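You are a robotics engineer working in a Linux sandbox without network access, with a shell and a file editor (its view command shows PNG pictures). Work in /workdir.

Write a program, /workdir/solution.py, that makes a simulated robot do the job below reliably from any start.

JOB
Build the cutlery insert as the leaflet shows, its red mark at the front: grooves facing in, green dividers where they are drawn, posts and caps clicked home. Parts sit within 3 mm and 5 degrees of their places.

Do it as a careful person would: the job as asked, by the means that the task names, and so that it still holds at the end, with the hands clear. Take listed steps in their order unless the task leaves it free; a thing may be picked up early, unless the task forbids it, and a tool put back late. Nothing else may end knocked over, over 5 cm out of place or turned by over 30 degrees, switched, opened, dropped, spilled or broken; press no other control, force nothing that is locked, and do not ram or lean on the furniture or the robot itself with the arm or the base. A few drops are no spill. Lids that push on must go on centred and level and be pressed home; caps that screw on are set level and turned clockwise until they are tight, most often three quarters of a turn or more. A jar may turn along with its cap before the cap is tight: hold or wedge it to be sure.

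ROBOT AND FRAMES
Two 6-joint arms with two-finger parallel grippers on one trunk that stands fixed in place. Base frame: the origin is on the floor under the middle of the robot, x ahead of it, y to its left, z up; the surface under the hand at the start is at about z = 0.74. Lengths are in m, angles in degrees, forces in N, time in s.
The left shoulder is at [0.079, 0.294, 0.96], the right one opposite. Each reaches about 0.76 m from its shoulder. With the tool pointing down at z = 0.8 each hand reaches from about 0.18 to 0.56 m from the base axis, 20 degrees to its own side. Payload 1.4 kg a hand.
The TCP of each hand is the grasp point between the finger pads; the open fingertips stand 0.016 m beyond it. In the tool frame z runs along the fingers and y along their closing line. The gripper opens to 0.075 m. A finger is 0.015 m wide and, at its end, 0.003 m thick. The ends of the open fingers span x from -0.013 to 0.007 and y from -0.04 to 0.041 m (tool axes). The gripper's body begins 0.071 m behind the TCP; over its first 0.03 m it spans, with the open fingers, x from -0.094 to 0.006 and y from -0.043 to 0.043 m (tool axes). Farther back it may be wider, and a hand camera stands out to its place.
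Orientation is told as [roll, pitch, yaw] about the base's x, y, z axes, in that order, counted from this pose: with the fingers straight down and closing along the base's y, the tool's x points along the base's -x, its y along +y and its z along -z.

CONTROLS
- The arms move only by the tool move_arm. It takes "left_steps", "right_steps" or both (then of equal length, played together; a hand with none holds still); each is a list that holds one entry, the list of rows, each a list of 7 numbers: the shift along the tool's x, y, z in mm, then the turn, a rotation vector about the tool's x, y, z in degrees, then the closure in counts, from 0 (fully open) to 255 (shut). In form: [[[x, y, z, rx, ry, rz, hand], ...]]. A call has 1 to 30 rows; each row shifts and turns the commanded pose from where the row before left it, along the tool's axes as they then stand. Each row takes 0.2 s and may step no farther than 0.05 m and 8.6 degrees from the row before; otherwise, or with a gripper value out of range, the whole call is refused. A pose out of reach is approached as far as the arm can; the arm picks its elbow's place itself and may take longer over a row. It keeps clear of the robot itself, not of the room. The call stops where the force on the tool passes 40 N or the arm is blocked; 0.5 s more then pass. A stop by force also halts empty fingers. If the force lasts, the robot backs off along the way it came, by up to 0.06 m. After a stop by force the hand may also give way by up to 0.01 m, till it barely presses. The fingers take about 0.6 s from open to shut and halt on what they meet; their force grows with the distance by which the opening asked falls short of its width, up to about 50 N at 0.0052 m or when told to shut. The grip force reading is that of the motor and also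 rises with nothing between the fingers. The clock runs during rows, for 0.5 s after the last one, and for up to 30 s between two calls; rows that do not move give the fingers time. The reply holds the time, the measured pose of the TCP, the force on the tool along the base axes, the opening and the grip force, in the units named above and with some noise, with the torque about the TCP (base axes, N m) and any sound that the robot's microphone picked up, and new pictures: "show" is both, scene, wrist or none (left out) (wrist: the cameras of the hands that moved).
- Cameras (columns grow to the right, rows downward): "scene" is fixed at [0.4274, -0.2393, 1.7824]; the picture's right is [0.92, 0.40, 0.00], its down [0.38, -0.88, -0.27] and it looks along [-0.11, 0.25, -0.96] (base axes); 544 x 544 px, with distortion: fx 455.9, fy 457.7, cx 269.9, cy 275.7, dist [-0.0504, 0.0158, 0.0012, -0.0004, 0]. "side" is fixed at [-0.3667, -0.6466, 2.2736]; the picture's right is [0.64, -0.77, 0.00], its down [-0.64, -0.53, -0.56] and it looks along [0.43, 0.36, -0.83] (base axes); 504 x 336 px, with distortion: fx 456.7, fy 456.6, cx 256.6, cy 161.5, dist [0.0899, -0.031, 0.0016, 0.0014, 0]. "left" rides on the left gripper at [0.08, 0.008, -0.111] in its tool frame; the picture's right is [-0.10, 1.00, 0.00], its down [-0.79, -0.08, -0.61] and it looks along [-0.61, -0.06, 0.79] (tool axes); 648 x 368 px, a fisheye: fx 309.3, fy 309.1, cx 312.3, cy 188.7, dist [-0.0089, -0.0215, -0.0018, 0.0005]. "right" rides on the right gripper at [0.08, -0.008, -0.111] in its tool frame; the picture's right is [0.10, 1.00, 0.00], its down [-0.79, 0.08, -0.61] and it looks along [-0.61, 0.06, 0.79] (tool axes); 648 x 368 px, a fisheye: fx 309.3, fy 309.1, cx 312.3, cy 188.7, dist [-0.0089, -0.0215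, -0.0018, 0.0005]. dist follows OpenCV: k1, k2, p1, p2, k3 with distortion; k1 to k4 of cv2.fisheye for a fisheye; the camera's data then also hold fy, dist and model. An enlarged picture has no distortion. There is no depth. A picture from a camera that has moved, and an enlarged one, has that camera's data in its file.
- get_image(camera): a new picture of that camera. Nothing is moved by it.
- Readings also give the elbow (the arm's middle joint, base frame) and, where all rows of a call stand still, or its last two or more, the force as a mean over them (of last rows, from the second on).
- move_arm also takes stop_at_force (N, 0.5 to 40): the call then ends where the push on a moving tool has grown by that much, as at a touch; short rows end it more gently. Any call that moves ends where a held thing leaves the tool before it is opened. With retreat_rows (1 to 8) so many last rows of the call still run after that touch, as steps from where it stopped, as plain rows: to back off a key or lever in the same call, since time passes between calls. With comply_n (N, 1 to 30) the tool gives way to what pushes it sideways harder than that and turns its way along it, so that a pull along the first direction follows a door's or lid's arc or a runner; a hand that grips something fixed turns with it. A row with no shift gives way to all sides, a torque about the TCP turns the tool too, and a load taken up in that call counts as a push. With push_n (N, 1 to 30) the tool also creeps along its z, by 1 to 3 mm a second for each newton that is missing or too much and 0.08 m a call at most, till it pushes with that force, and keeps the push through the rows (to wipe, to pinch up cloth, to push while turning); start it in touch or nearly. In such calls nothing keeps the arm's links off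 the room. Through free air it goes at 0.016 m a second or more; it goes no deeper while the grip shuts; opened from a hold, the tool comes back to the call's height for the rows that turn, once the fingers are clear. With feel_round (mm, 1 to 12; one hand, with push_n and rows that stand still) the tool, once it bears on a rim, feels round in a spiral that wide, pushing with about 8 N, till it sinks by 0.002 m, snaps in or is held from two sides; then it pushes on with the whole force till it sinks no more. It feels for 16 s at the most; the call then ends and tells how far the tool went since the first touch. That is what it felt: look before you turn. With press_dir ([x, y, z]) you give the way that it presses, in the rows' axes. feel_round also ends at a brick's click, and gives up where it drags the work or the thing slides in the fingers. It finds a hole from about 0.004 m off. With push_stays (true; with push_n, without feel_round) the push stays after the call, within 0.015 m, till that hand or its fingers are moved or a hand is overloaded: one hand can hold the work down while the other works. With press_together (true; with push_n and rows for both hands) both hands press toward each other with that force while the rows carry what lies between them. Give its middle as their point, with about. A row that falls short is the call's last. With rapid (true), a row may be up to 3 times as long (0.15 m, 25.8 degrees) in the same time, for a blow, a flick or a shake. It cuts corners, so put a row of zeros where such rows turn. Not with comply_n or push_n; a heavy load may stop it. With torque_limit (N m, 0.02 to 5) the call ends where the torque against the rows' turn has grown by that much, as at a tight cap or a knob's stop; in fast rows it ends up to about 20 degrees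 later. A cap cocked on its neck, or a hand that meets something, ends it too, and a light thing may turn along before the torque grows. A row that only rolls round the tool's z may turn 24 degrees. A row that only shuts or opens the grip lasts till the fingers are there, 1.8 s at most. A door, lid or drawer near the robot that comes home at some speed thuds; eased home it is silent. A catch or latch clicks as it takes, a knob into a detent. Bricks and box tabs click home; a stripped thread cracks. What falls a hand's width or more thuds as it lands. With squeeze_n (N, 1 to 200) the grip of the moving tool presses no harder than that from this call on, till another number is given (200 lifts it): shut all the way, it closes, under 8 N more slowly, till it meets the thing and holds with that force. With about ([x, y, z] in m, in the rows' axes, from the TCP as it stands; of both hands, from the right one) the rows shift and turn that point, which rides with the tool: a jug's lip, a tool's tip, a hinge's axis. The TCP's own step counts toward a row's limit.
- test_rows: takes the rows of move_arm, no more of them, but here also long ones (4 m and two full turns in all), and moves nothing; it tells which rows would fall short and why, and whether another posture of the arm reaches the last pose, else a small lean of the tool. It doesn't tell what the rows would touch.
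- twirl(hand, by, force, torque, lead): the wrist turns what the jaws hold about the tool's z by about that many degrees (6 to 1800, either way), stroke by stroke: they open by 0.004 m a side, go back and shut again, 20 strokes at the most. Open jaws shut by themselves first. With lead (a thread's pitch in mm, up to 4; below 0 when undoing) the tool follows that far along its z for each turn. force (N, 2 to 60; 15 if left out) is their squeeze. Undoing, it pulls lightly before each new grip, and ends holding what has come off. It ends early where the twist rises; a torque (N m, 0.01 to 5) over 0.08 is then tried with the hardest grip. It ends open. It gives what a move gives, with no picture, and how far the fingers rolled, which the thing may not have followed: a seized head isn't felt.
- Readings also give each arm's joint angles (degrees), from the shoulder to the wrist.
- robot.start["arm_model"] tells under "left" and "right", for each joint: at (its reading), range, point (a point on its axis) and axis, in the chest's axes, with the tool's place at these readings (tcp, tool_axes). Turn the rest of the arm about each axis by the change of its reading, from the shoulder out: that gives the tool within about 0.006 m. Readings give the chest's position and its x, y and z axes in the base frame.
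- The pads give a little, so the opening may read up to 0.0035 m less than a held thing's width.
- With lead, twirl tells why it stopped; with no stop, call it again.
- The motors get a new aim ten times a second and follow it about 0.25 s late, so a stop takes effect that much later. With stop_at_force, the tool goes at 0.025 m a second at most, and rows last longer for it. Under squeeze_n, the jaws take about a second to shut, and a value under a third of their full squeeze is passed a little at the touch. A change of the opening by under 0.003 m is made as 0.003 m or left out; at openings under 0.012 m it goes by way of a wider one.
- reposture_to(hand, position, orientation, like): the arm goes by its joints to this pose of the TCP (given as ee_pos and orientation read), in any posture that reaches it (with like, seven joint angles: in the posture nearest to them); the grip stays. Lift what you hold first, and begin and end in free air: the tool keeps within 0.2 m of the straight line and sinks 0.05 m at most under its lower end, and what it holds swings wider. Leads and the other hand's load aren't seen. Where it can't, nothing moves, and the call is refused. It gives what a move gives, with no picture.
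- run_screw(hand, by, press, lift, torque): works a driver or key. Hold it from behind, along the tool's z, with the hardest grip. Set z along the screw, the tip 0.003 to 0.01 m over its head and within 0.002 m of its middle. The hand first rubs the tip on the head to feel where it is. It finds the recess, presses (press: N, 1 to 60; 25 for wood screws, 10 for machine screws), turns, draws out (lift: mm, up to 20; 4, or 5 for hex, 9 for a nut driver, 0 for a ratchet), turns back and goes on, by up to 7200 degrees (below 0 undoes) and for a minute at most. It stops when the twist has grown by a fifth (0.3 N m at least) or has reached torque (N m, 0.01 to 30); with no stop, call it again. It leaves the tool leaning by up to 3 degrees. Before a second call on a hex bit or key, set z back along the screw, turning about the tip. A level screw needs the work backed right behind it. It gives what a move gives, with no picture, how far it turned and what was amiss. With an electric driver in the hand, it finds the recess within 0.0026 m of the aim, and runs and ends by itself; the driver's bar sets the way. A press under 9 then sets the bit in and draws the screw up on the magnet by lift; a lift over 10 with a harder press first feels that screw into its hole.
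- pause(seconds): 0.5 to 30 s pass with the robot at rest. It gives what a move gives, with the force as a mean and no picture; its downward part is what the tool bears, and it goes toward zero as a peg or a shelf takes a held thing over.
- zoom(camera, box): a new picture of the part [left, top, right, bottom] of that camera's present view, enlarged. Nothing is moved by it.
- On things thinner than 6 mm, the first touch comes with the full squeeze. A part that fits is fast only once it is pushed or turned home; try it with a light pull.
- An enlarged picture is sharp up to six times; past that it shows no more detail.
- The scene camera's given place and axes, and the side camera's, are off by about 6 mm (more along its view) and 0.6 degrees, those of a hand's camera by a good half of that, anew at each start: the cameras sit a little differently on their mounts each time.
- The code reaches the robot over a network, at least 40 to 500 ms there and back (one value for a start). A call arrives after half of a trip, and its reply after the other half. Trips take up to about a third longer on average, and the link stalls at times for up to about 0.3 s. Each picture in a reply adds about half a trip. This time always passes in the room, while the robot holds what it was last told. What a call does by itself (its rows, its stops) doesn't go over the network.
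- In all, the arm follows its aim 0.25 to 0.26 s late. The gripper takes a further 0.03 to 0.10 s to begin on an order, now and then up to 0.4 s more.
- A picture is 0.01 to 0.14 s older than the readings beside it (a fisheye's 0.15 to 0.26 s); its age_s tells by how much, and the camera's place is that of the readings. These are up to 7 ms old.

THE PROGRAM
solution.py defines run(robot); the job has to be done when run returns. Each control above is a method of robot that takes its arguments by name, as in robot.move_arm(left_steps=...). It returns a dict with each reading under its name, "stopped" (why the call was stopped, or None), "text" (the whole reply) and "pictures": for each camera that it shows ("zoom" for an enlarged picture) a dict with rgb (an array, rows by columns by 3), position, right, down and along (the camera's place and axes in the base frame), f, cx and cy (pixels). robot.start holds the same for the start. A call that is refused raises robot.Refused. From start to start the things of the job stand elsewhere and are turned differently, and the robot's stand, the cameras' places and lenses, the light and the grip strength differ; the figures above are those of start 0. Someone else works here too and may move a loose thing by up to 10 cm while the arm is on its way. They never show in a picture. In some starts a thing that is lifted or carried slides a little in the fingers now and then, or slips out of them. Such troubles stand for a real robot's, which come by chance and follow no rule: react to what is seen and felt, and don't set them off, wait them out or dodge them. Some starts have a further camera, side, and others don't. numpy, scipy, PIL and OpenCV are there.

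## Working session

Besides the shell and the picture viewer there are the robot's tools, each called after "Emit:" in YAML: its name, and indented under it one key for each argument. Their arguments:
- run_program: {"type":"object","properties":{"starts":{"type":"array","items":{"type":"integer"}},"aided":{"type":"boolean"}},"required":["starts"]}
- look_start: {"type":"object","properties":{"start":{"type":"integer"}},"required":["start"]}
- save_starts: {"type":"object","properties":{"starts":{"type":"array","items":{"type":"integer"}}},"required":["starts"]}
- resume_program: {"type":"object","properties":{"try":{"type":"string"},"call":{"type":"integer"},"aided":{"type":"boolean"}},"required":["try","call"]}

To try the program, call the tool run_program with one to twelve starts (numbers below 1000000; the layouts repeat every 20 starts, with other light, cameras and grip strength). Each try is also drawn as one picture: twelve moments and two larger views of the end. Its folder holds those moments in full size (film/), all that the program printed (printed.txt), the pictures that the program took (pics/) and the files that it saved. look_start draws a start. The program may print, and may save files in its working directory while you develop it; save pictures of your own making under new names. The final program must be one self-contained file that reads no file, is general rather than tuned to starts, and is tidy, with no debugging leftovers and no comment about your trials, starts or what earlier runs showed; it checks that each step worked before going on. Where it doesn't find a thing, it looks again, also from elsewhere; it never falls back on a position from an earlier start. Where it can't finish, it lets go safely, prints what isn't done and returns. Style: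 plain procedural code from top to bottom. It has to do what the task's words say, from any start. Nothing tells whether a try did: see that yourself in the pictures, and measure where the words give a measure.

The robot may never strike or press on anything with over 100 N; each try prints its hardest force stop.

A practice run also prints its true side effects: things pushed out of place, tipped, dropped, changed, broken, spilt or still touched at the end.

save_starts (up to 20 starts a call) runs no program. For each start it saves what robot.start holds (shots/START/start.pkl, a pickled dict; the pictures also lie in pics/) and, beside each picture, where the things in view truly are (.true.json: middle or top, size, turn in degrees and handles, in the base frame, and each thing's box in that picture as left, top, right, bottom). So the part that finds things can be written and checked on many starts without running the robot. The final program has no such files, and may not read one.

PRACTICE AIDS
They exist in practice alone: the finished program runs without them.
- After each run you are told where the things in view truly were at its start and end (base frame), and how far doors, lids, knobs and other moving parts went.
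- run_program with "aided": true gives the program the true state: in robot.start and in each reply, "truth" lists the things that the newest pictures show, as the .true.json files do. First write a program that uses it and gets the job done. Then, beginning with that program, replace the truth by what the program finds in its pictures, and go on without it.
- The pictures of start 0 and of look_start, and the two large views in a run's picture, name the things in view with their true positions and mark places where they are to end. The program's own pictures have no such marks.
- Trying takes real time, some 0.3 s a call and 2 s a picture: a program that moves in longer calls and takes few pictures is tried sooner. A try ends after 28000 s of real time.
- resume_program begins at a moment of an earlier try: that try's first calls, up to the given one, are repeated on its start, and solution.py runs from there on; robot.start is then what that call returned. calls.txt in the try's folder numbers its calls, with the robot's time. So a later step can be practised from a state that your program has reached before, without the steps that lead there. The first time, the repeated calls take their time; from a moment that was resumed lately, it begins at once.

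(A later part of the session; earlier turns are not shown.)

```bash
cd /workdir && cat src/10*.py src/20*.py src/30*.py
```

```text
"""Builds the cutlery insert.

Everything is reckoned in the kit's frame: its origin lies under the middle of the base plate, on the
board, with x away from the red mark and z up. Lengths are in metres, joint angles in degrees.
"""
from contextlib import suppress
from functools import lru_cache
from itertools import product
from types import SimpleNamespace

import cv2
import numpy as np
from numpy.linalg import inv, norm
from scipy.spatial.transform import Rotation

MM = 0.001
DEG = np.pi / 180
world = SimpleNamespace(snaps=0, setbacks=0, busy=None)


class Trouble(Exception):
    """A step that could not be done."""


# ---------------------------------------------------------------- frames

def turn(axis, degrees):
    """Rotation matrices about the x, y or z axis."""
    return Rotation.from_rotvec(np.multiply.outer(degrees, np.eye(3)['xyz'.index(axis)]) * DEG).as_matrix()


def pose(position=(0, 0, 0), rotation=np.eye(3)):
    position, rotation = np.asarray(position, float), np.asarray(rotation)
    frame = np.zeros(np.broadcast_shapes(position.shape[:-1], rotation.shape[:-2]) + (4, 4))
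    frame[..., :3, :3], frame[..., :3, 3], frame[..., 3, 3] = rotation, position, 1
    return frame


def twist(six):
    return pose(six[..., :3], Rotation.from_rotvec(six[..., 3:]).as_matrix())


def untwist(frame):
    return np.r_[frame[:3, 3], Rotation.from_matrix(frame[:3, :3]).as_rotvec()]


def offset(goal, now):
    """Shift and turn from one frame to another, along the kit's axes."""
    return np.r_[goal[:3, 3] - now[:3, 3], Rotation.from_matrix(goal[:3, :3] @ now[:3, :3].T).as_rotvec()]


def apply(frame, points):
    return np.asarray(points) @ frame[:3, :3].T + frame[:3, 3]


def carried(doubt, frame):
    """The doubt of a twist about a frame, as that of a twist about the origin."""
    rotation = frame[:3, :3]
    adjoint = np.block([[rotation, np.cross(frame[:3, 3], rotation.T).T], [np.zeros((3, 3)), rotation]])
    return adjoint @ doubt @ adjoint.T


def raised(frame, height):
    return pose((0, 0, height)) @ frame


def spread(x, y, z, roll, pitch, yaw):
    """Six sizes given in millimetres and degrees."""
    return np.array([x * MM, y * MM, z * MM, roll * DEG, pitch * DEG, yaw * DEG])


# ---------------------------------------------------------------- shapes (drawn in millimetres)

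def rectangle(x0, x1, y0, y1):
    (x0, x1), (y0, y1) = sorted((x0, x1)), sorted((y0, y1))
    return np.array([[x0, y0], [x1, y0], [x1, y1], [x0, y1]], float)


def square(half):
    return rectangle(-half, half, -half, half)


def circle(radius):
    angles = np.arange(20) * np.pi / 10
    return radius * 1.008 * np.c_[np.cos(angles), np.sin(angles)]


def level(outline, z):
    return np.c_[outline, np.full(len(outline), z)] * MM


def rim(outline, z):
    """The edges round an outline at one height."""
    return np.stack([level(outline, z), np.roll(level(outline, z), -1, 0)], 1)


def uprights(outline, z0, z1):
    return np.stack([level(outline, z0), level(outline, z1)], 1)


def solid(outline, z0, z1, upper=None):
    """The six outward planes of a block between two rectangles."""
    low, high = level(outline, z0), level(outline if upper is None else upper, z1)
    sides = np.cross(np.roll(low, -1, 0) - low, high - low)
    normals = np.r_[sides / norm(sides, axis=1, keepdims=True), [[0, 0, -1], [0, 0, 1]]]
    return np.c_[normals, -(normals * np.r_[low, low[:1], high[:1]]).sum(1)]


def dots(edges, spacing):
    """Points along edges."""
    return np.concatenate([np.linspace(a, b, int(norm(b - a) / spacing) + 2) for a, b in edges])


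def shape(edges, solids, outline, z0, z1):
    """What is seen of a part (edges), what it hides (solids) and the room that it takes (hull, dots)."""
    frame = np.concatenate([rim(outline, z0), rim(outline, z1), uprights(outline, z0, z1)])
    return SimpleNamespace(edges=np.concatenate(edges), solids=np.array(solids), hull=solid(outline, z0, z1),
                           dots=dots(frame, 10 * MM), half=outline.max(0) * MM, top=z1 * MM,
                           middle=np.array((0, 0, (z0 + z1) / 2)) * MM)


def slab(length, thickness, bevel, grooves=(), groove_width=0, groove_depth=0, faces=()):
    """A wall or divider, 50 high, that runs along x; its origin is the middle of its lower edge."""
    def outline(inset):
        x, y, gap = length / 2 - inset, thickness / 2 - inset, groove_width / 2 + inset
        floor = thickness / 2 - groove_depth
        points = []
        for s in (-1, 1):
            points.append([s * x, s * y])
            for at in sorted(grooves if s in faces else (), reverse=s > 0):
                points += [[at + s * gap, s * y], [at + s * gap, s * floor],
                           [at - s * gap, s * floor], [at - s * gap, s * y]]
            points.append([-s * x, s * y])
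        return np.array(points)

    x, y = length / 2, thickness / 2
    cuts = [-x] + [at + s * groove_width / 2 for at in grooves for s in (-1, 1)] + [x]
    solids = [solid(rectangle(-x, x, -y + groove_depth * (-1 in faces), y - groove_depth * (1 in faces)), 2.2, 47.8)]
    for a, b in zip(cuts[::2], cuts[1::2]):
        solids += [solid(rectangle(a, b, -y, y), 2.2, 47.8),
                   solid(rectangle(a + bevel, b - bevel, bevel - y, y - bevel), 0, 50)]
    edges = [rim(outline(bevel), 50), rim(outline(0), 47.8), uprights(outline(0), 2.2, 47.8), rim(outline(bevel), 0)]
    return shape(edges, solids, rectangle(-x, x, -y, y), 0, 50)


def post():
    """A corner post; its origin is the middle of the shoulder above its peg."""
    edges = [rim(square(7.2), 50), rim(square(3.7), -9), uprights(square(5), -6.8, 0)]
    solids = [solid(square(7.2), 0, 50), solid(square(3.2), 50, 57), solid(square(5), -6.8, 0), solid(square(3.7), -9, 0)]
    for sx, sy in product((-1, 1), repeat=2):
        column = rectangle(5.3 * sx, 13 * sx, 5.3 * sy, 13 * sy)
        tip = rectangle(6.25 * sx, 12.05 * sx, 6.25 * sy, 12.05 * sy)
        edges += [rim(tip, 50), rim(column, 47.8), uprights(column, 0, 47.8), rim(column, 0)]
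        solids += [solid(column, 0, 47.8), solid(tip, 0, 50)]
    return shape(edges, solids, square(13), -9, 57)


def cap():
    solids = [solid(rectangle(-x, x, -y, y), 0, 10.4) for x, y in ((13.5, 3.6), (12.1, 7), (9.9, 9.9), (7, 12.1), (3.6, 13.5))]
    return shape([rim(circle(14), 0), rim(circle(14), 10.4)], solids, square(14), 0, 12)


def plate():
    outline = rectangle(-122, 122, -152, 152)
    holes = [rim(square(5.3) + (108 * sx, 138 * sy), 10) for sx, sy in product((-1, 1), repeat=2)]
    return shape([rim(outline, 10)] + holes, [solid(outline, 0, 10)], outline, 0, 10)


def finger(side, opening):
    """Cross-sections of a finger in the tool's frame, from its root to its tip."""
    inner = side * opening / 2
    return [(rectangle(x, 7, inner, inner + side * thickness), z)
            for x, thickness, z in ((-98, 32, -70), (-98, 30, -56), (-57, 24, -42), (-29, 10, -10), (-9, 3, 16))]


def hand_blocks(opening):
    """The fingers, the gripper's body, the wrist and the camera, each as two cross-sections."""
    blocks = [pair for side in (-1, 1) for pair in zip(finger(side, opening), finger(side, opening)[1:])]
    for outline, z0, z1 in ((rectangle(-96, 8, -44, 44), -101, -70), (rectangle(-80, -8, -36, 36), -200, -101),
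                            (rectangle(-10, 80, -14, 14), -132, -116), (rectangle(72, 104, -24, 24), -138, -106)):
        blocks.append(((outline, z0), (outline, z1)))
    return blocks


SHAPES = {
    'plate': plate(),
    'post': post(),
    'cap': cap(),
    'long wall': slab(261, 10, 0.95, (-69, 0, 69), 10.6, 4, (1,)),
    'short wall': slab(201, 10, 0.95, (-52, 0, 52), 6.6, 3, (1,)),
    'pale divider': slab(213, 10, 0.95, (-52, 0, 52), 6.6, 3, (-1, 1)),
    'green divider': slab(64, 6, 0.6),
}
COUNTS = {'post': 4, 'long wall': 2, 'short wall': 2, 'pale divider': 3, 'green divider': 5, 'cap': 4}
CLICKING = ('post', 'cap')
LINK_SOLIDS = {1: solid(rectangle(-45, 45, -55, 55), -45, 310), 2: solid(rectangle(-45, 290, -50, 50), -45, 105),
               3: solid(rectangle(-50, 50, -50, 50), -110, 45)}


def spot(x, y, z=0, yaw=0):
    return pose(np.array([x, y, z]) * MM, turn('z', yaw))


RACKS = {
    'post': [spot(-105 + 62 * i, 192, 10) for i in range(4)],
    'long wall': [spot(30, 321), spot(30, 362)],
    'short wall': [spot(0, 239), spot(0, 280)],
    'pale divider': [spot(0, y) for y in (-280, -321, -362)],
    'green divider': [spot(-110 + 45 * i, -212, 0, 90) for i in range(5)],
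}


LEAFLET = pose((0.222, 0, 0), turn('y', -60))
SURROUNDINGS = [solid(rectangle(-900, 900, -900, 900), -200, -12), solid(rectangle(-140, 193, -375, 375), -12, 0),
                solid(rectangle(-20, 300, -260, 260), -200, 0) @ inv(LEAFLET),
                solid(rectangle(-130, 112, 178, 375), 0, 14), solid(rectangle(112, 172, 305, 375), 0, 14),
                solid(rectangle(-125, 85, -255, -172), 0, 14), solid(rectangle(-118, 118, -375, -265), 0, 14)]
ROBOT_STAND = solid(rectangle(-300, 194, -470, 470), 0, 860)


def place_for(frame, entry=0, turns=(0,), final=False, leans=(0,)):
    """Where a part can go: it meets its slot or hole this much higher, and may be turned by any of the turns."""
    return SimpleNamespace(frame=frame, entry=entry * MM, turns=turns, final=final, leans=leans)


def new_part(kind, frame, entry=0):
    """A part with its pose, the slack of that pose, and its home: the place where it last stood."""
    slack = {'plate': np.zeros(6), 'post': spread(0.8, 0.8, 0.4, 0.7, 0.7, 1),
             'cap': spread(2, 2, 0.4, 0.3, 0.3, 0.3)}.get(kind, spread(0.8, 0.8, 0.4, 0.7, 0.2, 0.3))
    return SimpleNamespace(kind=kind, shape=SHAPES[kind], pose=frame, slack=slack, home=place_for(frame, entry),
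                           clicked=False, done=False)


# ---------------------------------------------------------------- the arms' geometry

SIDE = {'left': 1, 'right': -1}
DOWN = np.diag([-1., 1, -1])
UPPER_ARM, FOREARM, WRIST, TOOL = 0.264, (0.245, 0.06), 0.074, (0.044, 0, 0.1663)
LIMITS = np.array([[-148, -88, 2, -88, 2, -118], [173, 118, 175, 88, 178, 118]])
STIFFNESS = np.array([80, 80, 80, 10, 10, 10]) * DEG
FRICTION = np.array([0.25, 0.95, 0.6, 0.55, 0.55, 0.5])
SCATTER = spread(0.5, 0.5, 0.5, 0.12, 0.12, 0.12)


def links(hand, q):
    """The frames of the six links and of the tool, in the robot's frame."""
    s = SIDE[hand]
    frame, frames = np.eye(4), []
    for shift, axis, angle in (((0.06, 0.3 * s, 0.96), 'z', -s * q[0]), ((0.02, 0, 0), 'y', q[1]),
                               ((0, 0, UPPER_ARM), 'y', q[2] - 90), ((FOREARM[0], 0, FOREARM[1]), 'y', q[3] - 90),
                               ((0, 0, -WRIST), 'x', s * (q[4] - 90)), ((0, 0, 0), 'z', s * q[5])):
        frame = frame @ pose(shift, turn(axis, angle))
        frames.append(frame)
    return np.array(frames + [frame @ pose(DOWN @ TOOL, DOWN)])


def jacobian(hand, frames, point):
    """Shift and turn of a point of the tool for a degree of each joint."""
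    s = SIDE[hand]
    axes = frames[range(6), :3, [2, 1, 1, 1, 0, 2]] * np.array([-s, 1, 1, 1, s, s])[:, None]
    return np.c_[np.cross(axes, point - frames[:6, :3, 3]), axes].T * DEG


def solve_joints(hand, tools):
    """Joint angles for tool frames in the robot's frame; the elbow is straight where they are out of reach."""
    s = SIDE[hand]
    x, y, z = np.moveaxis(tools[..., :3, :3], -1, 0)
    wrist = tools[..., :3, 3] - tools[..., :3, :3] @ TOOL - (0.06, 0.3 * s, 0.96)
    heading = np.arctan2(wrist[..., 1], wrist[..., 0])
    ahead = np.stack([np.cos(heading), np.sin(heading), 0 * heading], -1)
    lean = np.arctan2((z * ahead).sum(-1), -z[..., 2])
    q5 = 90 + s * np.arcsin(np.clip(np.cross(ahead, z)[..., 2], -1, 1)) / DEG
    axis5 = ahead * np.cos(lean)[..., None] + np.multiply.outer(np.sin(lean), (0, 0, 1))
    q6 = s * np.arctan2(-(y * axis5).sum(-1), -(x * axis5).sum(-1)) / DEG
    out = (wrist * ahead).sum(-1) - 0.02 - WRIST * np.sin(lean)
    up = wrist[..., 2] + WRIST * np.cos(lean)
    a, b = UPPER_ARM, norm(FOREARM)
    bend = np.arccos(np.clip((out ** 2 + up ** 2 - a * a - b * b) / (2 * a * b), -1, 1))
    q2 = (np.arctan2(out, up) - np.arctan2(b * np.sin(bend), a + b * np.cos(bend))) / DEG
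    q3 = (bend + np.arctan2(FOREARM[1], FOREARM[0])) / DEG
    return np.stack([-s * heading / DEG, q2, q3, 180 - lean / DEG - q2 - q3, q5, q6], -1)


def joint_room(q):
    """Degrees left to the nearest joint limit or to a nearly straight elbow."""
    return np.minimum(np.minimum(q - LIMITS[0], LIMITS[1] - q).min(-1), q[..., 2] - 28)


def read_tool(reply, hand):
    rotation = Rotation.from_euler('xyz', reply[hand + '_orientation'], degrees=True).as_matrix()
    return pose(reply[hand + '_ee_pos'], rotation @ DOWN)


def read_joints(reply, hand):
    """The rounded joint readings, made finer with those of the tool and the elbow."""
    q = np.delete(reply[hand + '_joint angles'], 2).astype(float)
    frames = links(hand, q)
    weight = 1 / spread(0.1, 0.1, 0.1, 0.045, 0.045, 0.045)
    slopes = np.r_[jacobian(hand, frames, frames[6, :3, 3]) * weight[:, None],
                   jacobian(hand, frames, frames[2, :3, 3])[:3] * [1, 1, 0, 0, 0, 0] / (0.2 * MM), np.eye(6) / 0.035]
    misses = np.r_[offset(read_tool(reply, hand), frames[6]) * weight,
                   (reply[hand + '_elbow'] - frames[2, :3, 3]) / (0.2 * MM), np.zeros(6)]
    return q + np.linalg.lstsq(slopes, misses, rcond=None)[0]


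# ---------------------------------------------------------------- where a hand truly is
# A Kalman filter learns each arm's errors from its camera's views of the kit.

BASE, ZEROS, SAG, PLAY, MOUNT, LOCAL = slice(0, 6), slice(6, 12), slice(12, 18), slice(18, 24), slice(24, 30), slice(30, 36)
LOCAL_SPREAD = spread(0.7, 0.7, 0.7, 0.15, 0.15, 0.15)
ERROR_SPREAD = np.r_[spread(12, 12, 8, 0.4, 0.4, 1), [1.5, 1.5, 1.5, 2, 2, 2], [0, 0.15, 0.15, 0.7, 1.5, 0],
                     [0.06, 0, 0, 0.15, 0.15, 0.15], spread(0.7, 0.7, 0.7, 0.4, 0.4, 0.4), LOCAL_SPREAD]
FIRST_PLAY = 0.12


def new_arm(hand, start):
    tool = read_tool(start, hand)
    errors = np.zeros(36)
    errors[PLAY][0] = FIRST_PLAY
    return SimpleNamespace(hand=hand, q=read_joints(start, hand), aim=tool, slack=np.zeros(6),
                           lead=np.array([-FRICTION, FRICTION]), closure=0, opening=start[hand + '_grip_width'],
                           mount=inv(tool) @ camera_frame(start['pictures'][hand]), errors=errors,
                           doubt=np.diag(ERROR_SPREAD ** 2), part=None, held=None, width=0)


def weight_torques(hand, q):
    """Rough torques of the arm's own weight on its joints."""
    frames = links(hand, q)
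    at = frames[:, :3, 3]
    masses = ((1.2, 2, (at[1] + at[2]) / 2), (1.0, 3, (at[2] + at[3]) / 2), (0.45, 4, at[4]),
              (0.9, 6, apply(frames[6], (-0.044, 0, -0.11))))
    return sum(-9.81 * mass * jacobian(hand, frames, point)[2] / DEG * (np.arange(6) < joints)
               for mass, joints, point in masses)


def joint_errors(arm, q, errors, torques):
    resting = np.where(abs(torques) > 0.1, np.sign(torques), arm.slack)
    return errors[ZEROS] + errors[SAG] * torques + errors[PLAY] * resting


def true_tool(arm, q=None, errors=None, torques=None):
    """The tool's frame in the kit's frame."""
    q = arm.q if q is None else q
    errors = arm.errors if errors is None else errors
    torques = weight_torques(arm.hand, q) if torques is None else torques
    tool = links(arm.hand, q + joint_errors(arm, q, errors, torques))[6]
    return twist(errors[BASE]) @ world.base @ tool @ twist(errors[LOCAL])


def true_camera(arm, errors=None, torques=None):
    errors = arm.errors if errors is None else errors
    return true_tool(arm, None, errors, torques) @ twist(errors[MOUNT]) @ arm.mount


def camera_slopes(arm):
    """How the camera's frame depends on each error."""
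    torques = weight_torques(arm.hand, arm.q)
    back = inv(true_camera(arm, None, torques))
    return np.array([untwist(back @ true_camera(arm, arm.errors + step, torques)) for step in np.eye(36) * 1e-5]).T / 1e-5


def learn_camera(arm, seen, doubt):
    """Takes in where the camera was seen to be."""
    before = arm.errors
    for _ in range(2):
        slopes = camera_slopes(arm)
        gain = arm.doubt @ slopes.T @ inv(slopes @ arm.doubt @ slopes.T + doubt)
        arm.errors = before + gain @ (untwist(inv(true_camera(arm)) @ seen) + slopes @ (arm.errors - before))
    arm.doubt = arm.doubt - gain @ slopes @ arm.doubt
    arm.doubt = (arm.doubt + arm.doubt.T) / 2


def joints_for(arm, tools):
    """The joint readings at which the tool is truly at these frames."""
    tools = inv(twist(arm.errors[BASE]) @ world.base) @ tools @ inv(twist(arm.errors[LOCAL]))
    q = solve_joints(arm.hand, tools)
    near = q if q.ndim == 1 else arm.q
    return q - joint_errors(arm, near, arm.errors, weight_torques(arm.hand, near - arm.errors[ZEROS]))


def shoulder(arm):
    return apply(twist(arm.errors[BASE]) @ world.base, (0.06, 0.3 * SIDE[arm.hand], 0.96))


def take_readings(reply):
    world.reply = reply
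    world.snaps += any(sound in reply['text'] for sound in ('snap', 'click'))
    for arm in world.arms.values():
        q = read_joints(reply, arm.hand)
        arm.slack = np.clip(arm.slack - (q - arm.q) / FIRST_PLAY * (abs(q - arm.q) > 0.03), -1, 1)
        kept = np.ones(36)
        kept[LOCAL] = np.exp(-norm(q - arm.q) / 25)
        arm.errors = arm.errors * kept
        arm.doubt = arm.doubt * np.outer(kept, kept) + np.diag((1 - kept ** 2) * ERROR_SPREAD ** 2)
        arm.q, arm.opening = q, reply[arm.hand + '_grip_width']
        if arm.part:
            arm.part.pose = true_tool(arm) @ arm.held
```

```bash
cd /workdir && cat src/40*.py src/50*.py
```

```text
# ---------------------------------------------------------------- fitting the parts' edges to pictures

def camera_frame(picture):
    return pose(picture['position'], np.c_[picture['right'], picture['down'], picture['along']])


def to_pixels(picture, points):
    """Where points of the camera's frame appear."""
    flat = points[..., :2] / np.maximum(points[..., 2:], 0.01)
    if picture.get('model') == 'fisheye':
        size = norm(flat, axis=-1, keepdims=True) + 1e-9
        flat = flat * np.arctan(size) / size
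    return flat * picture['f'] + (picture['cx'], picture['cy'])


def enlarge(camera, frame, points):
    """A new, enlarged picture of the part of a camera's view that holds these points."""
    whole = world.cameras[camera]
    size = np.array(whole['rgb'].shape[1::-1])
    pixels = np.clip(to_pixels(whole, apply(inv(frame), points)), 0, size)
    half = np.maximum(np.ptp(pixels, axis=0) / 2 + 4, size[0] / 12)
    middle = np.clip((pixels.min(0) + pixels.max(0)) / 2, np.minimum(half, size / 2), np.maximum(size - half, size / 2))
    box = np.r_[np.maximum(middle - half, 0), np.minimum(middle + half, size)]
    picture = world.robot.zoom(camera=camera, box=[int(v) for v in box])['pictures']['zoom']
    light = np.log(picture['rgb'].astype(np.float32) + 14)
    red, green, blue = np.moveaxis(light, 2, 0)
    tone = np.dstack([light.mean(2), 1.2 * (red - blue), 1.5 * (green - (red + blue) / 2)])
    return SimpleNamespace(picture=picture, frame=frame, tone=cv2.GaussianBlur(tone, (0, 0), 0.7), maps={}, known=False,
                           size=np.array(tone.shape[1::-1]), robot=robot_solids())


def robot_solids():
    solids = []
    for arm in world.arms.values():
        tool = true_tool(arm)
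        frames = tool @ inv(links(arm.hand, arm.q)[6]) @ links(arm.hand, arm.q)
        solids += [planes @ inv(frames[link]) for link, planes in LINK_SOLIDS.items()]
        for (low, z0), (high, z1) in hand_blocks(arm.opening / MM + 2):
            solids.append((solid(low, z0, z1, high) - (0, 0, 0, 1.4 * MM)) @ inv(tool))
    return np.array(solids)


def hidden(eye, points, solids):
    """Which points a solid hides from the eye."""
    result = np.zeros(len(points), bool)
    for planes in solids:
        start = planes[:, :3] @ eye + planes[:, 3] + 0.4 * MM
        if start.max() < 8 * MM:
            continue  # the camera's own housing
        end = planes[:, :3] @ points.T + planes[:, 3:] + 0.4 * MM
        some = np.flatnonzero((end[start > 0] < 0).all(0) & ~result)
        start, end = start[:, None], end[:, some]
        crossing = start / np.where(start == end, 1e-9, start - end)
        result[some] = np.where(start > 0, crossing, 0).max(0) < np.where(end > 0, crossing, 1).min(0)
    return result


def visible_edges(view, parts, shift):
    """Short pieces of the parts' edges that the view should show once they are shifted, and whose they are."""
    to_camera = inv(view.frame) @ shift
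    edges = np.concatenate([apply(part.pose, part.shape.edges) for part in parts])
    depth = np.maximum(apply(to_camera, edges)[..., 2].mean(1), 0.06)
    counts = np.clip(np.round(norm(edges[:, 1] - edges[:, 0], axis=1) * view.picture['f'] / depth / 14), 1, 60).astype(int)
    edge = np.repeat(np.arange(len(edges)), counts)
    rank = np.arange(len(edge)) - np.repeat(np.cumsum(counts) - counts, counts)
    share = np.c_[rank + 0.1, rank + 0.9] / counts[edge, None]
    pieces = edges[edge, :1] + share[..., None] * (edges[edge, 1:] - edges[edge, :1])
    seen = apply(to_camera, pieces)
    pixels = to_pixels(view.picture, seen)
    shown = ((seen[..., 2] > 0.03).all(1) & ((pixels > 4) & (pixels < view.size - 5)).all((1, 2))
             & (norm(pixels[:, 1] - pixels[:, 0], axis=1) > 2.5))
    others = [part for part in world.parts if all(part is not one for one in parts)]
    solids = np.concatenate([part.shape.solids @ inv(part.pose) for part in parts]
                            + [part.shape.solids @ inv(part.pose) @ shift for part in others] + [view.robot @ shift])
    shown[shown] = ~hidden(inv(to_camera)[:3, 3], pieces[shown].reshape(-1, 3), solids).reshape(-1, 2).any(1)
    return pieces[shown], np.repeat(np.arange(len(parts)), [len(part.shape.edges) for part in parts])[edge[shown]]


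def edge_geometry(view, pieces, pivot):
    """The pieces' ends and normals in the picture, and how a twist about the pivot moves them across."""
    seen = apply(inv(view.frame), pieces)
    ends = to_pixels(view.picture, seen)
    along = ends[:, 1] - ends[:, 0]
    normals = along[:, ::-1] * (1, -1) / norm(along, axis=1, keepdims=True)
    middle, pivot = seen.mean(1), inv(view.frame) @ pivot
    slope = np.c_[normals, -(normals * middle[:, :2]).sum(1) / middle[:, 2]] * view.picture['f'] / middle[:, 2:]
    return ends, normals, np.c_[slope @ pivot[:3, :3], np.cross(middle - pivot[:3, 3], slope) @ pivot[:3, :3]]


def edge_nearness(view, blur):
    """For twelve directions, how near each pixel is to an edge of that direction."""
    if not view.maps:
        tone = cv2.GaussianBlur(view.tone, (0, 0), 0.8)
        gx, gy = cv2.Sobel(tone, cv2.CV_32F, 1, 0) / 4, cv2.Sobel(tone, cv2.CV_32F, 0, 1) / 4
        xx, yy, xy = (gx * gx).sum(2), (gy * gy).sum(2), (gx * gy).sum(2)
        angle, size = np.arctan2(2 * xy, xx - yy) / 2, np.sqrt(xx + yy) * 1000
        found = cv2.Canny((size * np.cos(angle)).astype(np.int16), (size * np.sin(angle)).astype(np.int16),
                          35, 70, L2gradient=True) > 255 * view.known
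        view.maps[0] = np.array([cv2.distanceTransform(
            (~found | (abs(np.sin(angle - way * np.pi / 12)) > 0.27)).astype(np.uint8), cv2.DIST_L2, 3) for way in range(12)])
    if blur not in view.maps:
        near = np.array([m - 0.7 * cv2.blur(m, (61, 61)) for m in np.exp(-0.5 * (view.maps[0] / blur) ** 2)])
        near[:, [0, -1]] = near[:, :, [0, -1]] = 0
        view.maps[blur] = near
    return view.maps[blur]


def search(views, parts, pivot, doubt, count=2000):
    """Coarse-to-fine search for the twist about the pivot that puts the parts on the views' edges."""
    random = np.random.default_rng(0)
    samples, slopes = [], []
    for view in views:
        pieces = random.permutation(visible_edges(view, parts, np.eye(4))[0])[:300 // len(views)]
        _, normals, slope = edge_geometry(view, pieces, pivot)
        ways = np.round(np.arctan2(normals[:, 1], normals[:, 0]) / np.pi * 12).astype(np.int32) % 12
        samples.append((view, apply(inv(pivot), pieces.mean(1)).T.astype(np.float32), ways))
        slopes.append(slope)
    slopes = np.concatenate(slopes)
    if len(slopes) < 12:
        return np.zeros(6), 0
    stiffness, prior = slopes.T @ slopes / len(slopes), inv(doubt)

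    def score(twists, blur):
        total = 0
        for view, points, ways in samples:
            frames = (inv(view.frame) @ pivot @ twist(twists)).astype(np.float32)
            seen = frames[:, :3, :3] @ points + frames[:, :3, 3:]
            scale = view.picture['f'] / np.maximum(seen[:, 2], 0.01)
            columns = np.clip(seen[:, 0] * scale + (view.picture['cx'] + 0.5), 0, view.size[0] - 1).astype(np.int32)
            rows = np.clip(seen[:, 1] * scale + (view.picture['cy'] + 0.5), 0, view.size[1] - 1).astype(np.int32)
            total = total + edge_nearness(view, blur)[ways, rows, columns].sum(1)
        return total / len(slopes) - 0.002 * (twists @ prior * twists).sum(1)

    twists = random.multivariate_normal(np.zeros(6), doubt * 1.5, count * 3)
    twists[0] = 0
    reach = np.sqrt(np.trace(stiffness @ doubt))
    for blur in [b for b in (20, 12, 8, 8, 5, 5, 3, 3, 2, 2) if b <= max(reach / 1.5, 3)]:
        twists = twists[np.argsort(-score(twists, blur))[:600]]
        best = []
        while len(twists) and len(best) < 20:
            best.append(twists[0])
            apart = twists - twists[0]
            twists = twists[(apart @ stiffness * apart).sum(1) > (blur / 2) ** 2]
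        steps = random.multivariate_normal(np.zeros(6), inv(stiffness * 7.4 / blur ** 2 + prior * 3), (count // len(best), len(best)))
        twists = np.r_[best, (steps + best).reshape(-1, 6)]
    scores = score(twists, 2)
    return twists[scores.argmax()], scores.max()


def edge_peaks(view, ends, normals):
    """Offsets and strengths of the edges that the picture shows across each piece."""
    steps = np.arange(-9, 9.01, 0.5)
    grid = (ends[:, None, :1] + np.linspace(0, 1, 7)[:, None, None] * (ends[:, None, 1:] - ends[:, None, :1])
            + steps[:, None] * normals[:, None, None]).reshape(len(ends), -1, 2).astype(np.float32)
    tones = cv2.remap(view.tone, grid[..., 0], grid[..., 1], cv2.INTER_LINEAR, borderMode=cv2.BORDER_REPLICATE)
    tones = tones.reshape(len(ends), 7, -1, 3).mean(1)
    change = norm(tones[:, 4:] - tones[:, :-4], axis=2)
    a, b, c = change[:, :-2], change[:, 1:-1], change[:, 2:]
    peak = (b > a) & (b >= c) & (b > 0.025)
    return peak * (steps[3:-3] + 0.25 * (a - c) / np.minimum(a - 2 * b + c, -1e-9)), peak * b / (b + 0.08)


def align(views, parts, pivot, doubt):
    """Fits the parts to the views as one body in which each has its slack. Gives their shift, its doubt and a score."""
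    six, score = search(views, parts, pivot, doubt)
    shift, found = pivot @ twist(six) @ inv(pivot), []
    for view in views:
        pieces, owners = visible_edges(view, parts, shift)
        if len(pieces):
            ends, normals, slopes = edge_geometry(view, apply(shift, pieces), pivot)
            found.append((owners, slopes, *edge_peaks(view, ends, normals)))
    if not score or not found:
        return np.eye(4), doubt, 0
    owners, slopes, offsets, strengths = (np.concatenate(column) for column in zip(*found))
    belongs = owners == np.arange(len(parts))[:, None]
    slack = np.array([carried(np.diag(part.slack ** 2), inv(pivot) @ part.pose) for part in parts]) * (len(parts) > 1)
    prior, step, own = inv(doubt), np.zeros(6), np.zeros((len(parts), 6))
    for width in np.repeat((2.5, 1.5, 1.0, 0.7), 6):
        expected = (slopes * (step + own)[owners]).sum(1, keepdims=True)
        weights = strengths * np.exp(-0.5 * ((offsets - expected) / width) ** 2)
        weights /= weights.sum(1, keepdims=True) + 0.15
        hold = (belongs * weights.sum(1))[:, None] * slopes.T @ slopes
        pull = ((belongs * (weights * offsets).sum(1)) @ slopes)[..., None]
        soft = inv(np.eye(6) + hold @ slack)
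        stiffness = (soft @ hold).sum(0) + prior
        step = np.linalg.solve(stiffness, (soft @ pull).sum(0)[:, 0] - prior @ six)
        own = (slack @ soft @ (pull - hold @ step[:, None]))[..., 0]
    return pivot @ twist(step) @ twist(six) @ inv(pivot), inv(stiffness), score


# ---------------------------------------------------------------- moving

def other(arm):
    return world.arms['left' if arm.hand == 'right' else 'right']


def holder():
    """The arm that holds a part, or None."""
    return next((arm for arm in world.arms.values() if arm.part), None)


def rows_needed(step):
    return int(max(norm(step[:3]) / 0.048, norm(step[3:]) / (8.3 * DEG))) + 1


def send(arm, aims, rest=0):
    """Commands the arm through these joint angles, then lets it rest for some rows."""
    rows = []
    for q in aims:
        goal = links(arm.hand, np.clip(q, LIMITS[0] + (1, 1, 19, 1, 1, 1), LIMITS[1] - 1))[6]
        for left in range(rows_needed(untwist(inv(arm.aim) @ goal)), 0, -1):
            step = untwist(inv(arm.aim) @ goal) / left
            if norm(step[:3]) < 0.2 * MM:
                step[2] -= 0.4 * MM  # the robot leaves out rows that hardly move
            arm.aim = arm.aim @ twist(step)
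            rows.append([*(step[:3] / MM).tolist(), *(step[3:] / DEG).tolist(), arm.closure])
    rows += [[0, 0, 0, 0, 0, 0, arm.closure]] * rest
    for first in range(0, len(rows), 30):
        reply = world.robot.move_arm(**{arm.hand + '_steps': [rows[first:first + 30]]})
        take_readings(reply)
        if reply['stopped'] or 'out of reach' in reply['text']:
            rest_here(arm)
            raise Trouble(f"the {arm.hand} arm was stopped: {reply['stopped'] or 'out of reach'}")


def rest_here(arm):
    """Makes the pose that the arm has got to its command."""
    reply, hand = world.reply, arm.hand
    arm.aim = read_tool(reply, hand)
    with suppress(world.robot.Refused):
        take_readings(world.robot.reposture_to(hand=hand, position=list(reply[hand + '_ee_pos']), like=list(
            reply[hand + '_joint angles']), orientation=list(reply[hand + '_orientation'])))


def follow(arm, path, free=True):
    """Moves through these joint readings, leading each joint by as much as its friction holds it back."""
    ways, aims, last = np.zeros(6), [], arm.q
    for q in path:
        ways = np.where(abs(q - last) > 0.01, np.sign(q - last), ways)
        aims.append(q + arm.lead.mean(0) + ways * (arm.lead[1] - arm.lead[0]) / 2)
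        last = q
    send(arm, aims, rest=1)
    if free:
        arm.lead += 0.35 * (last - arm.q) * np.array([ways < 0, ways > 0])
        usual = np.array([-FRICTION, FRICTION])
        arm.lead = np.clip(arm.lead, usual - 1.3 * FRICTION, usual + 1.3 * FRICTION)


def glide(arm, goal, stride=0.012, free=True):
    """Moves the tool along a straight line."""
    now = true_tool(arm)
    step = untwist(inv(now) @ goal)
    count = int(max(norm(step[:3]) / stride, norm(step[3:]) / (4 * DEG))) + 1
    follow(arm, [joints_for(arm, now @ twist(step * (i + 1) / count)) for i in range(count)], free)


def point_slopes(arm, point):
    """Shift and turn of a point of the tool along the kit's axes, for a degree of each joint."""
    frames = links(arm.hand, arm.q)
    into_kit = true_tool(arm)[:3, :3] @ frames[6, :3, :3].T
    return np.kron(np.eye(2), into_kit) @ jacobian(arm.hand, frames, apply(frames[6], point))


def nudge(arm, point, error, weights):
    """One small correction, made with those joints that promise the least scatter."""
    slopes, error = weights @ point_slopes(arm, point), weights @ error
    noise = np.c_[inv(point_slopes(arm, np.zeros(3))) * SCATTER, np.diag([0.15, 0.1, 0.1, 0.1, 0.06, 0.06])]
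    options = []
    for used in list(product((0, 1), repeat=6))[1:]:
        some = slopes * used
        change = np.linalg.solve(some.T @ some + 0.5 * np.eye(6), some.T @ error)
        options.append((((some @ change - error) ** 4).sum() + 0.25 * norm(some @ noise) ** 2, change))
    follow(arm, [arm.q + min(options, key=lambda option: option[0])[1]])


def steer(arm, goal, held, weights, tries=12):
    """Brings a frame that rides on the tool to its goal, until no weighted error is over one."""
    for attempt in range(tries):
        error = offset(goal, true_tool(arm) @ held)
        keep('steer', e=weights @ error, lead=arm.lead[1] - arm.lead[0])
        if abs(weights @ error).max() < 1 + 0.05 * attempt:
            break
        nudge(arm, held[:3, 3], error, weights)
    return attempt == 0


def set_fingers(arm, opening):
    """Opens the fingers to so many millimetres, or shuts them with 0."""
    arm.closure = int(np.clip(round(255 * (1 - opening / 75)), 0, 255))
    send(arm, [], rest=3)


@lru_cache
def hand_dots(opening):
    """Points along the edges of a hand whose fingers are so many millimetres apart."""
    edges = [edge for (low, z0), (high, z1) in hand_blocks(opening)
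             for edge in (*rim(low, z0), *rim(high, z1), *np.stack([level(low, z0), level(high, z1)], 1))]
    return np.unique(dots(edges, 12 * MM).round(4), axis=0)


def clearance(tools, points, leave_out, hulls=()):
    """For each tool frame, the least distance from points of the tool to anything else."""
    hulls = [*hulls, *SURROUNDINGS, ROBOT_STAND @ inv(world.base)]
    hulls += [part.shape.hull @ inv(part.pose) for part in world.parts if part is not leave_out]
    points = (points @ tools[:, :3, :3].transpose(0, 2, 1) + tools[:, None, :3, 3]).transpose(0, 2, 1)
    return np.min([(planes[:, :3] @ points + planes[:, 3:]).max(1).min(1) for planes in hulls], axis=0)


def drawn_in(arm, q, height):
    """Joint readings with the tool this much higher, and nearer to the shoulder if the reach needs it."""
    tool = true_tool(arm, q)
    inward = shoulder(arm) - tool[:3, 3]
    inward = inward * (1, 1, 0) / norm(inward[:2])
    options = joints_for(arm, pose(np.outer(np.r_[0:0.1:0.01, 0:-0.12:-0.01], inward)) @ raised(tool, height))
    return options[np.argmax(joint_room(options) > 2)] if height else q


def joint_path(arm, corners):
    """Rows from corner to corner in joint space, easing in and out."""
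    path = []
    for a, b in zip(corners, corners[1:]):
        length = norm(links(arm.hand, a)[6, :3, 3] - links(arm.hand, b)[6, :3, 3])
        count = int(max(length / 0.025, abs(b - a).max() / 4.5) + 1.9)
        path += [a + (b - a) * (1 - np.cos(np.pi * (i + 1) / count)) / 2 for i in range(count) if abs(b - a).max() > 0]
    return path


def travel(arm, goal):
    """Moves through free air to these joint readings, going higher where something is in the way."""
    points = hand_dots(round(arm.opening / MM))
    if arm.part:
        points = np.r_[points, apply(arm.held, arm.part.shape.dots)]
    other_hand = solid(rectangle(-100, 105, -70, 70), -200, 16) @ inv(true_tool(other(arm)))
    options = []
    for rise, fall in sorted(product((0, 0.03, 0.06, 0.1), repeat=2), key=sum):
        path = joint_path(arm, [arm.q, drawn_in(arm, arm.q, rise), drawn_in(arm, goal, fall), goal])
        tools = np.array([true_tool(arm, q) for q in [arm.q] + path])
        room = clearance(tools, points, arm.part, [other_hand])
        wanted = [room[end] - 0.002 + 0.15 * norm(tools[:, :3, 3] - tools[end, :3, 3], axis=1) for end in (0, -1)]
        options.append(((np.minimum(np.minimum(*wanted), 0.02) - room).max(), path))
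        if options[-1][0] <= 0:
            break
    lacking, path = min(options, key=lambda option: option[0])
    if lacking > 0: note('travel', arm.hand, 'lacking', round(lacking / MM))
    if lacking > 0.012:
        raise Trouble(f'the {arm.hand} arm finds no free way')
    follow(arm, path)
```

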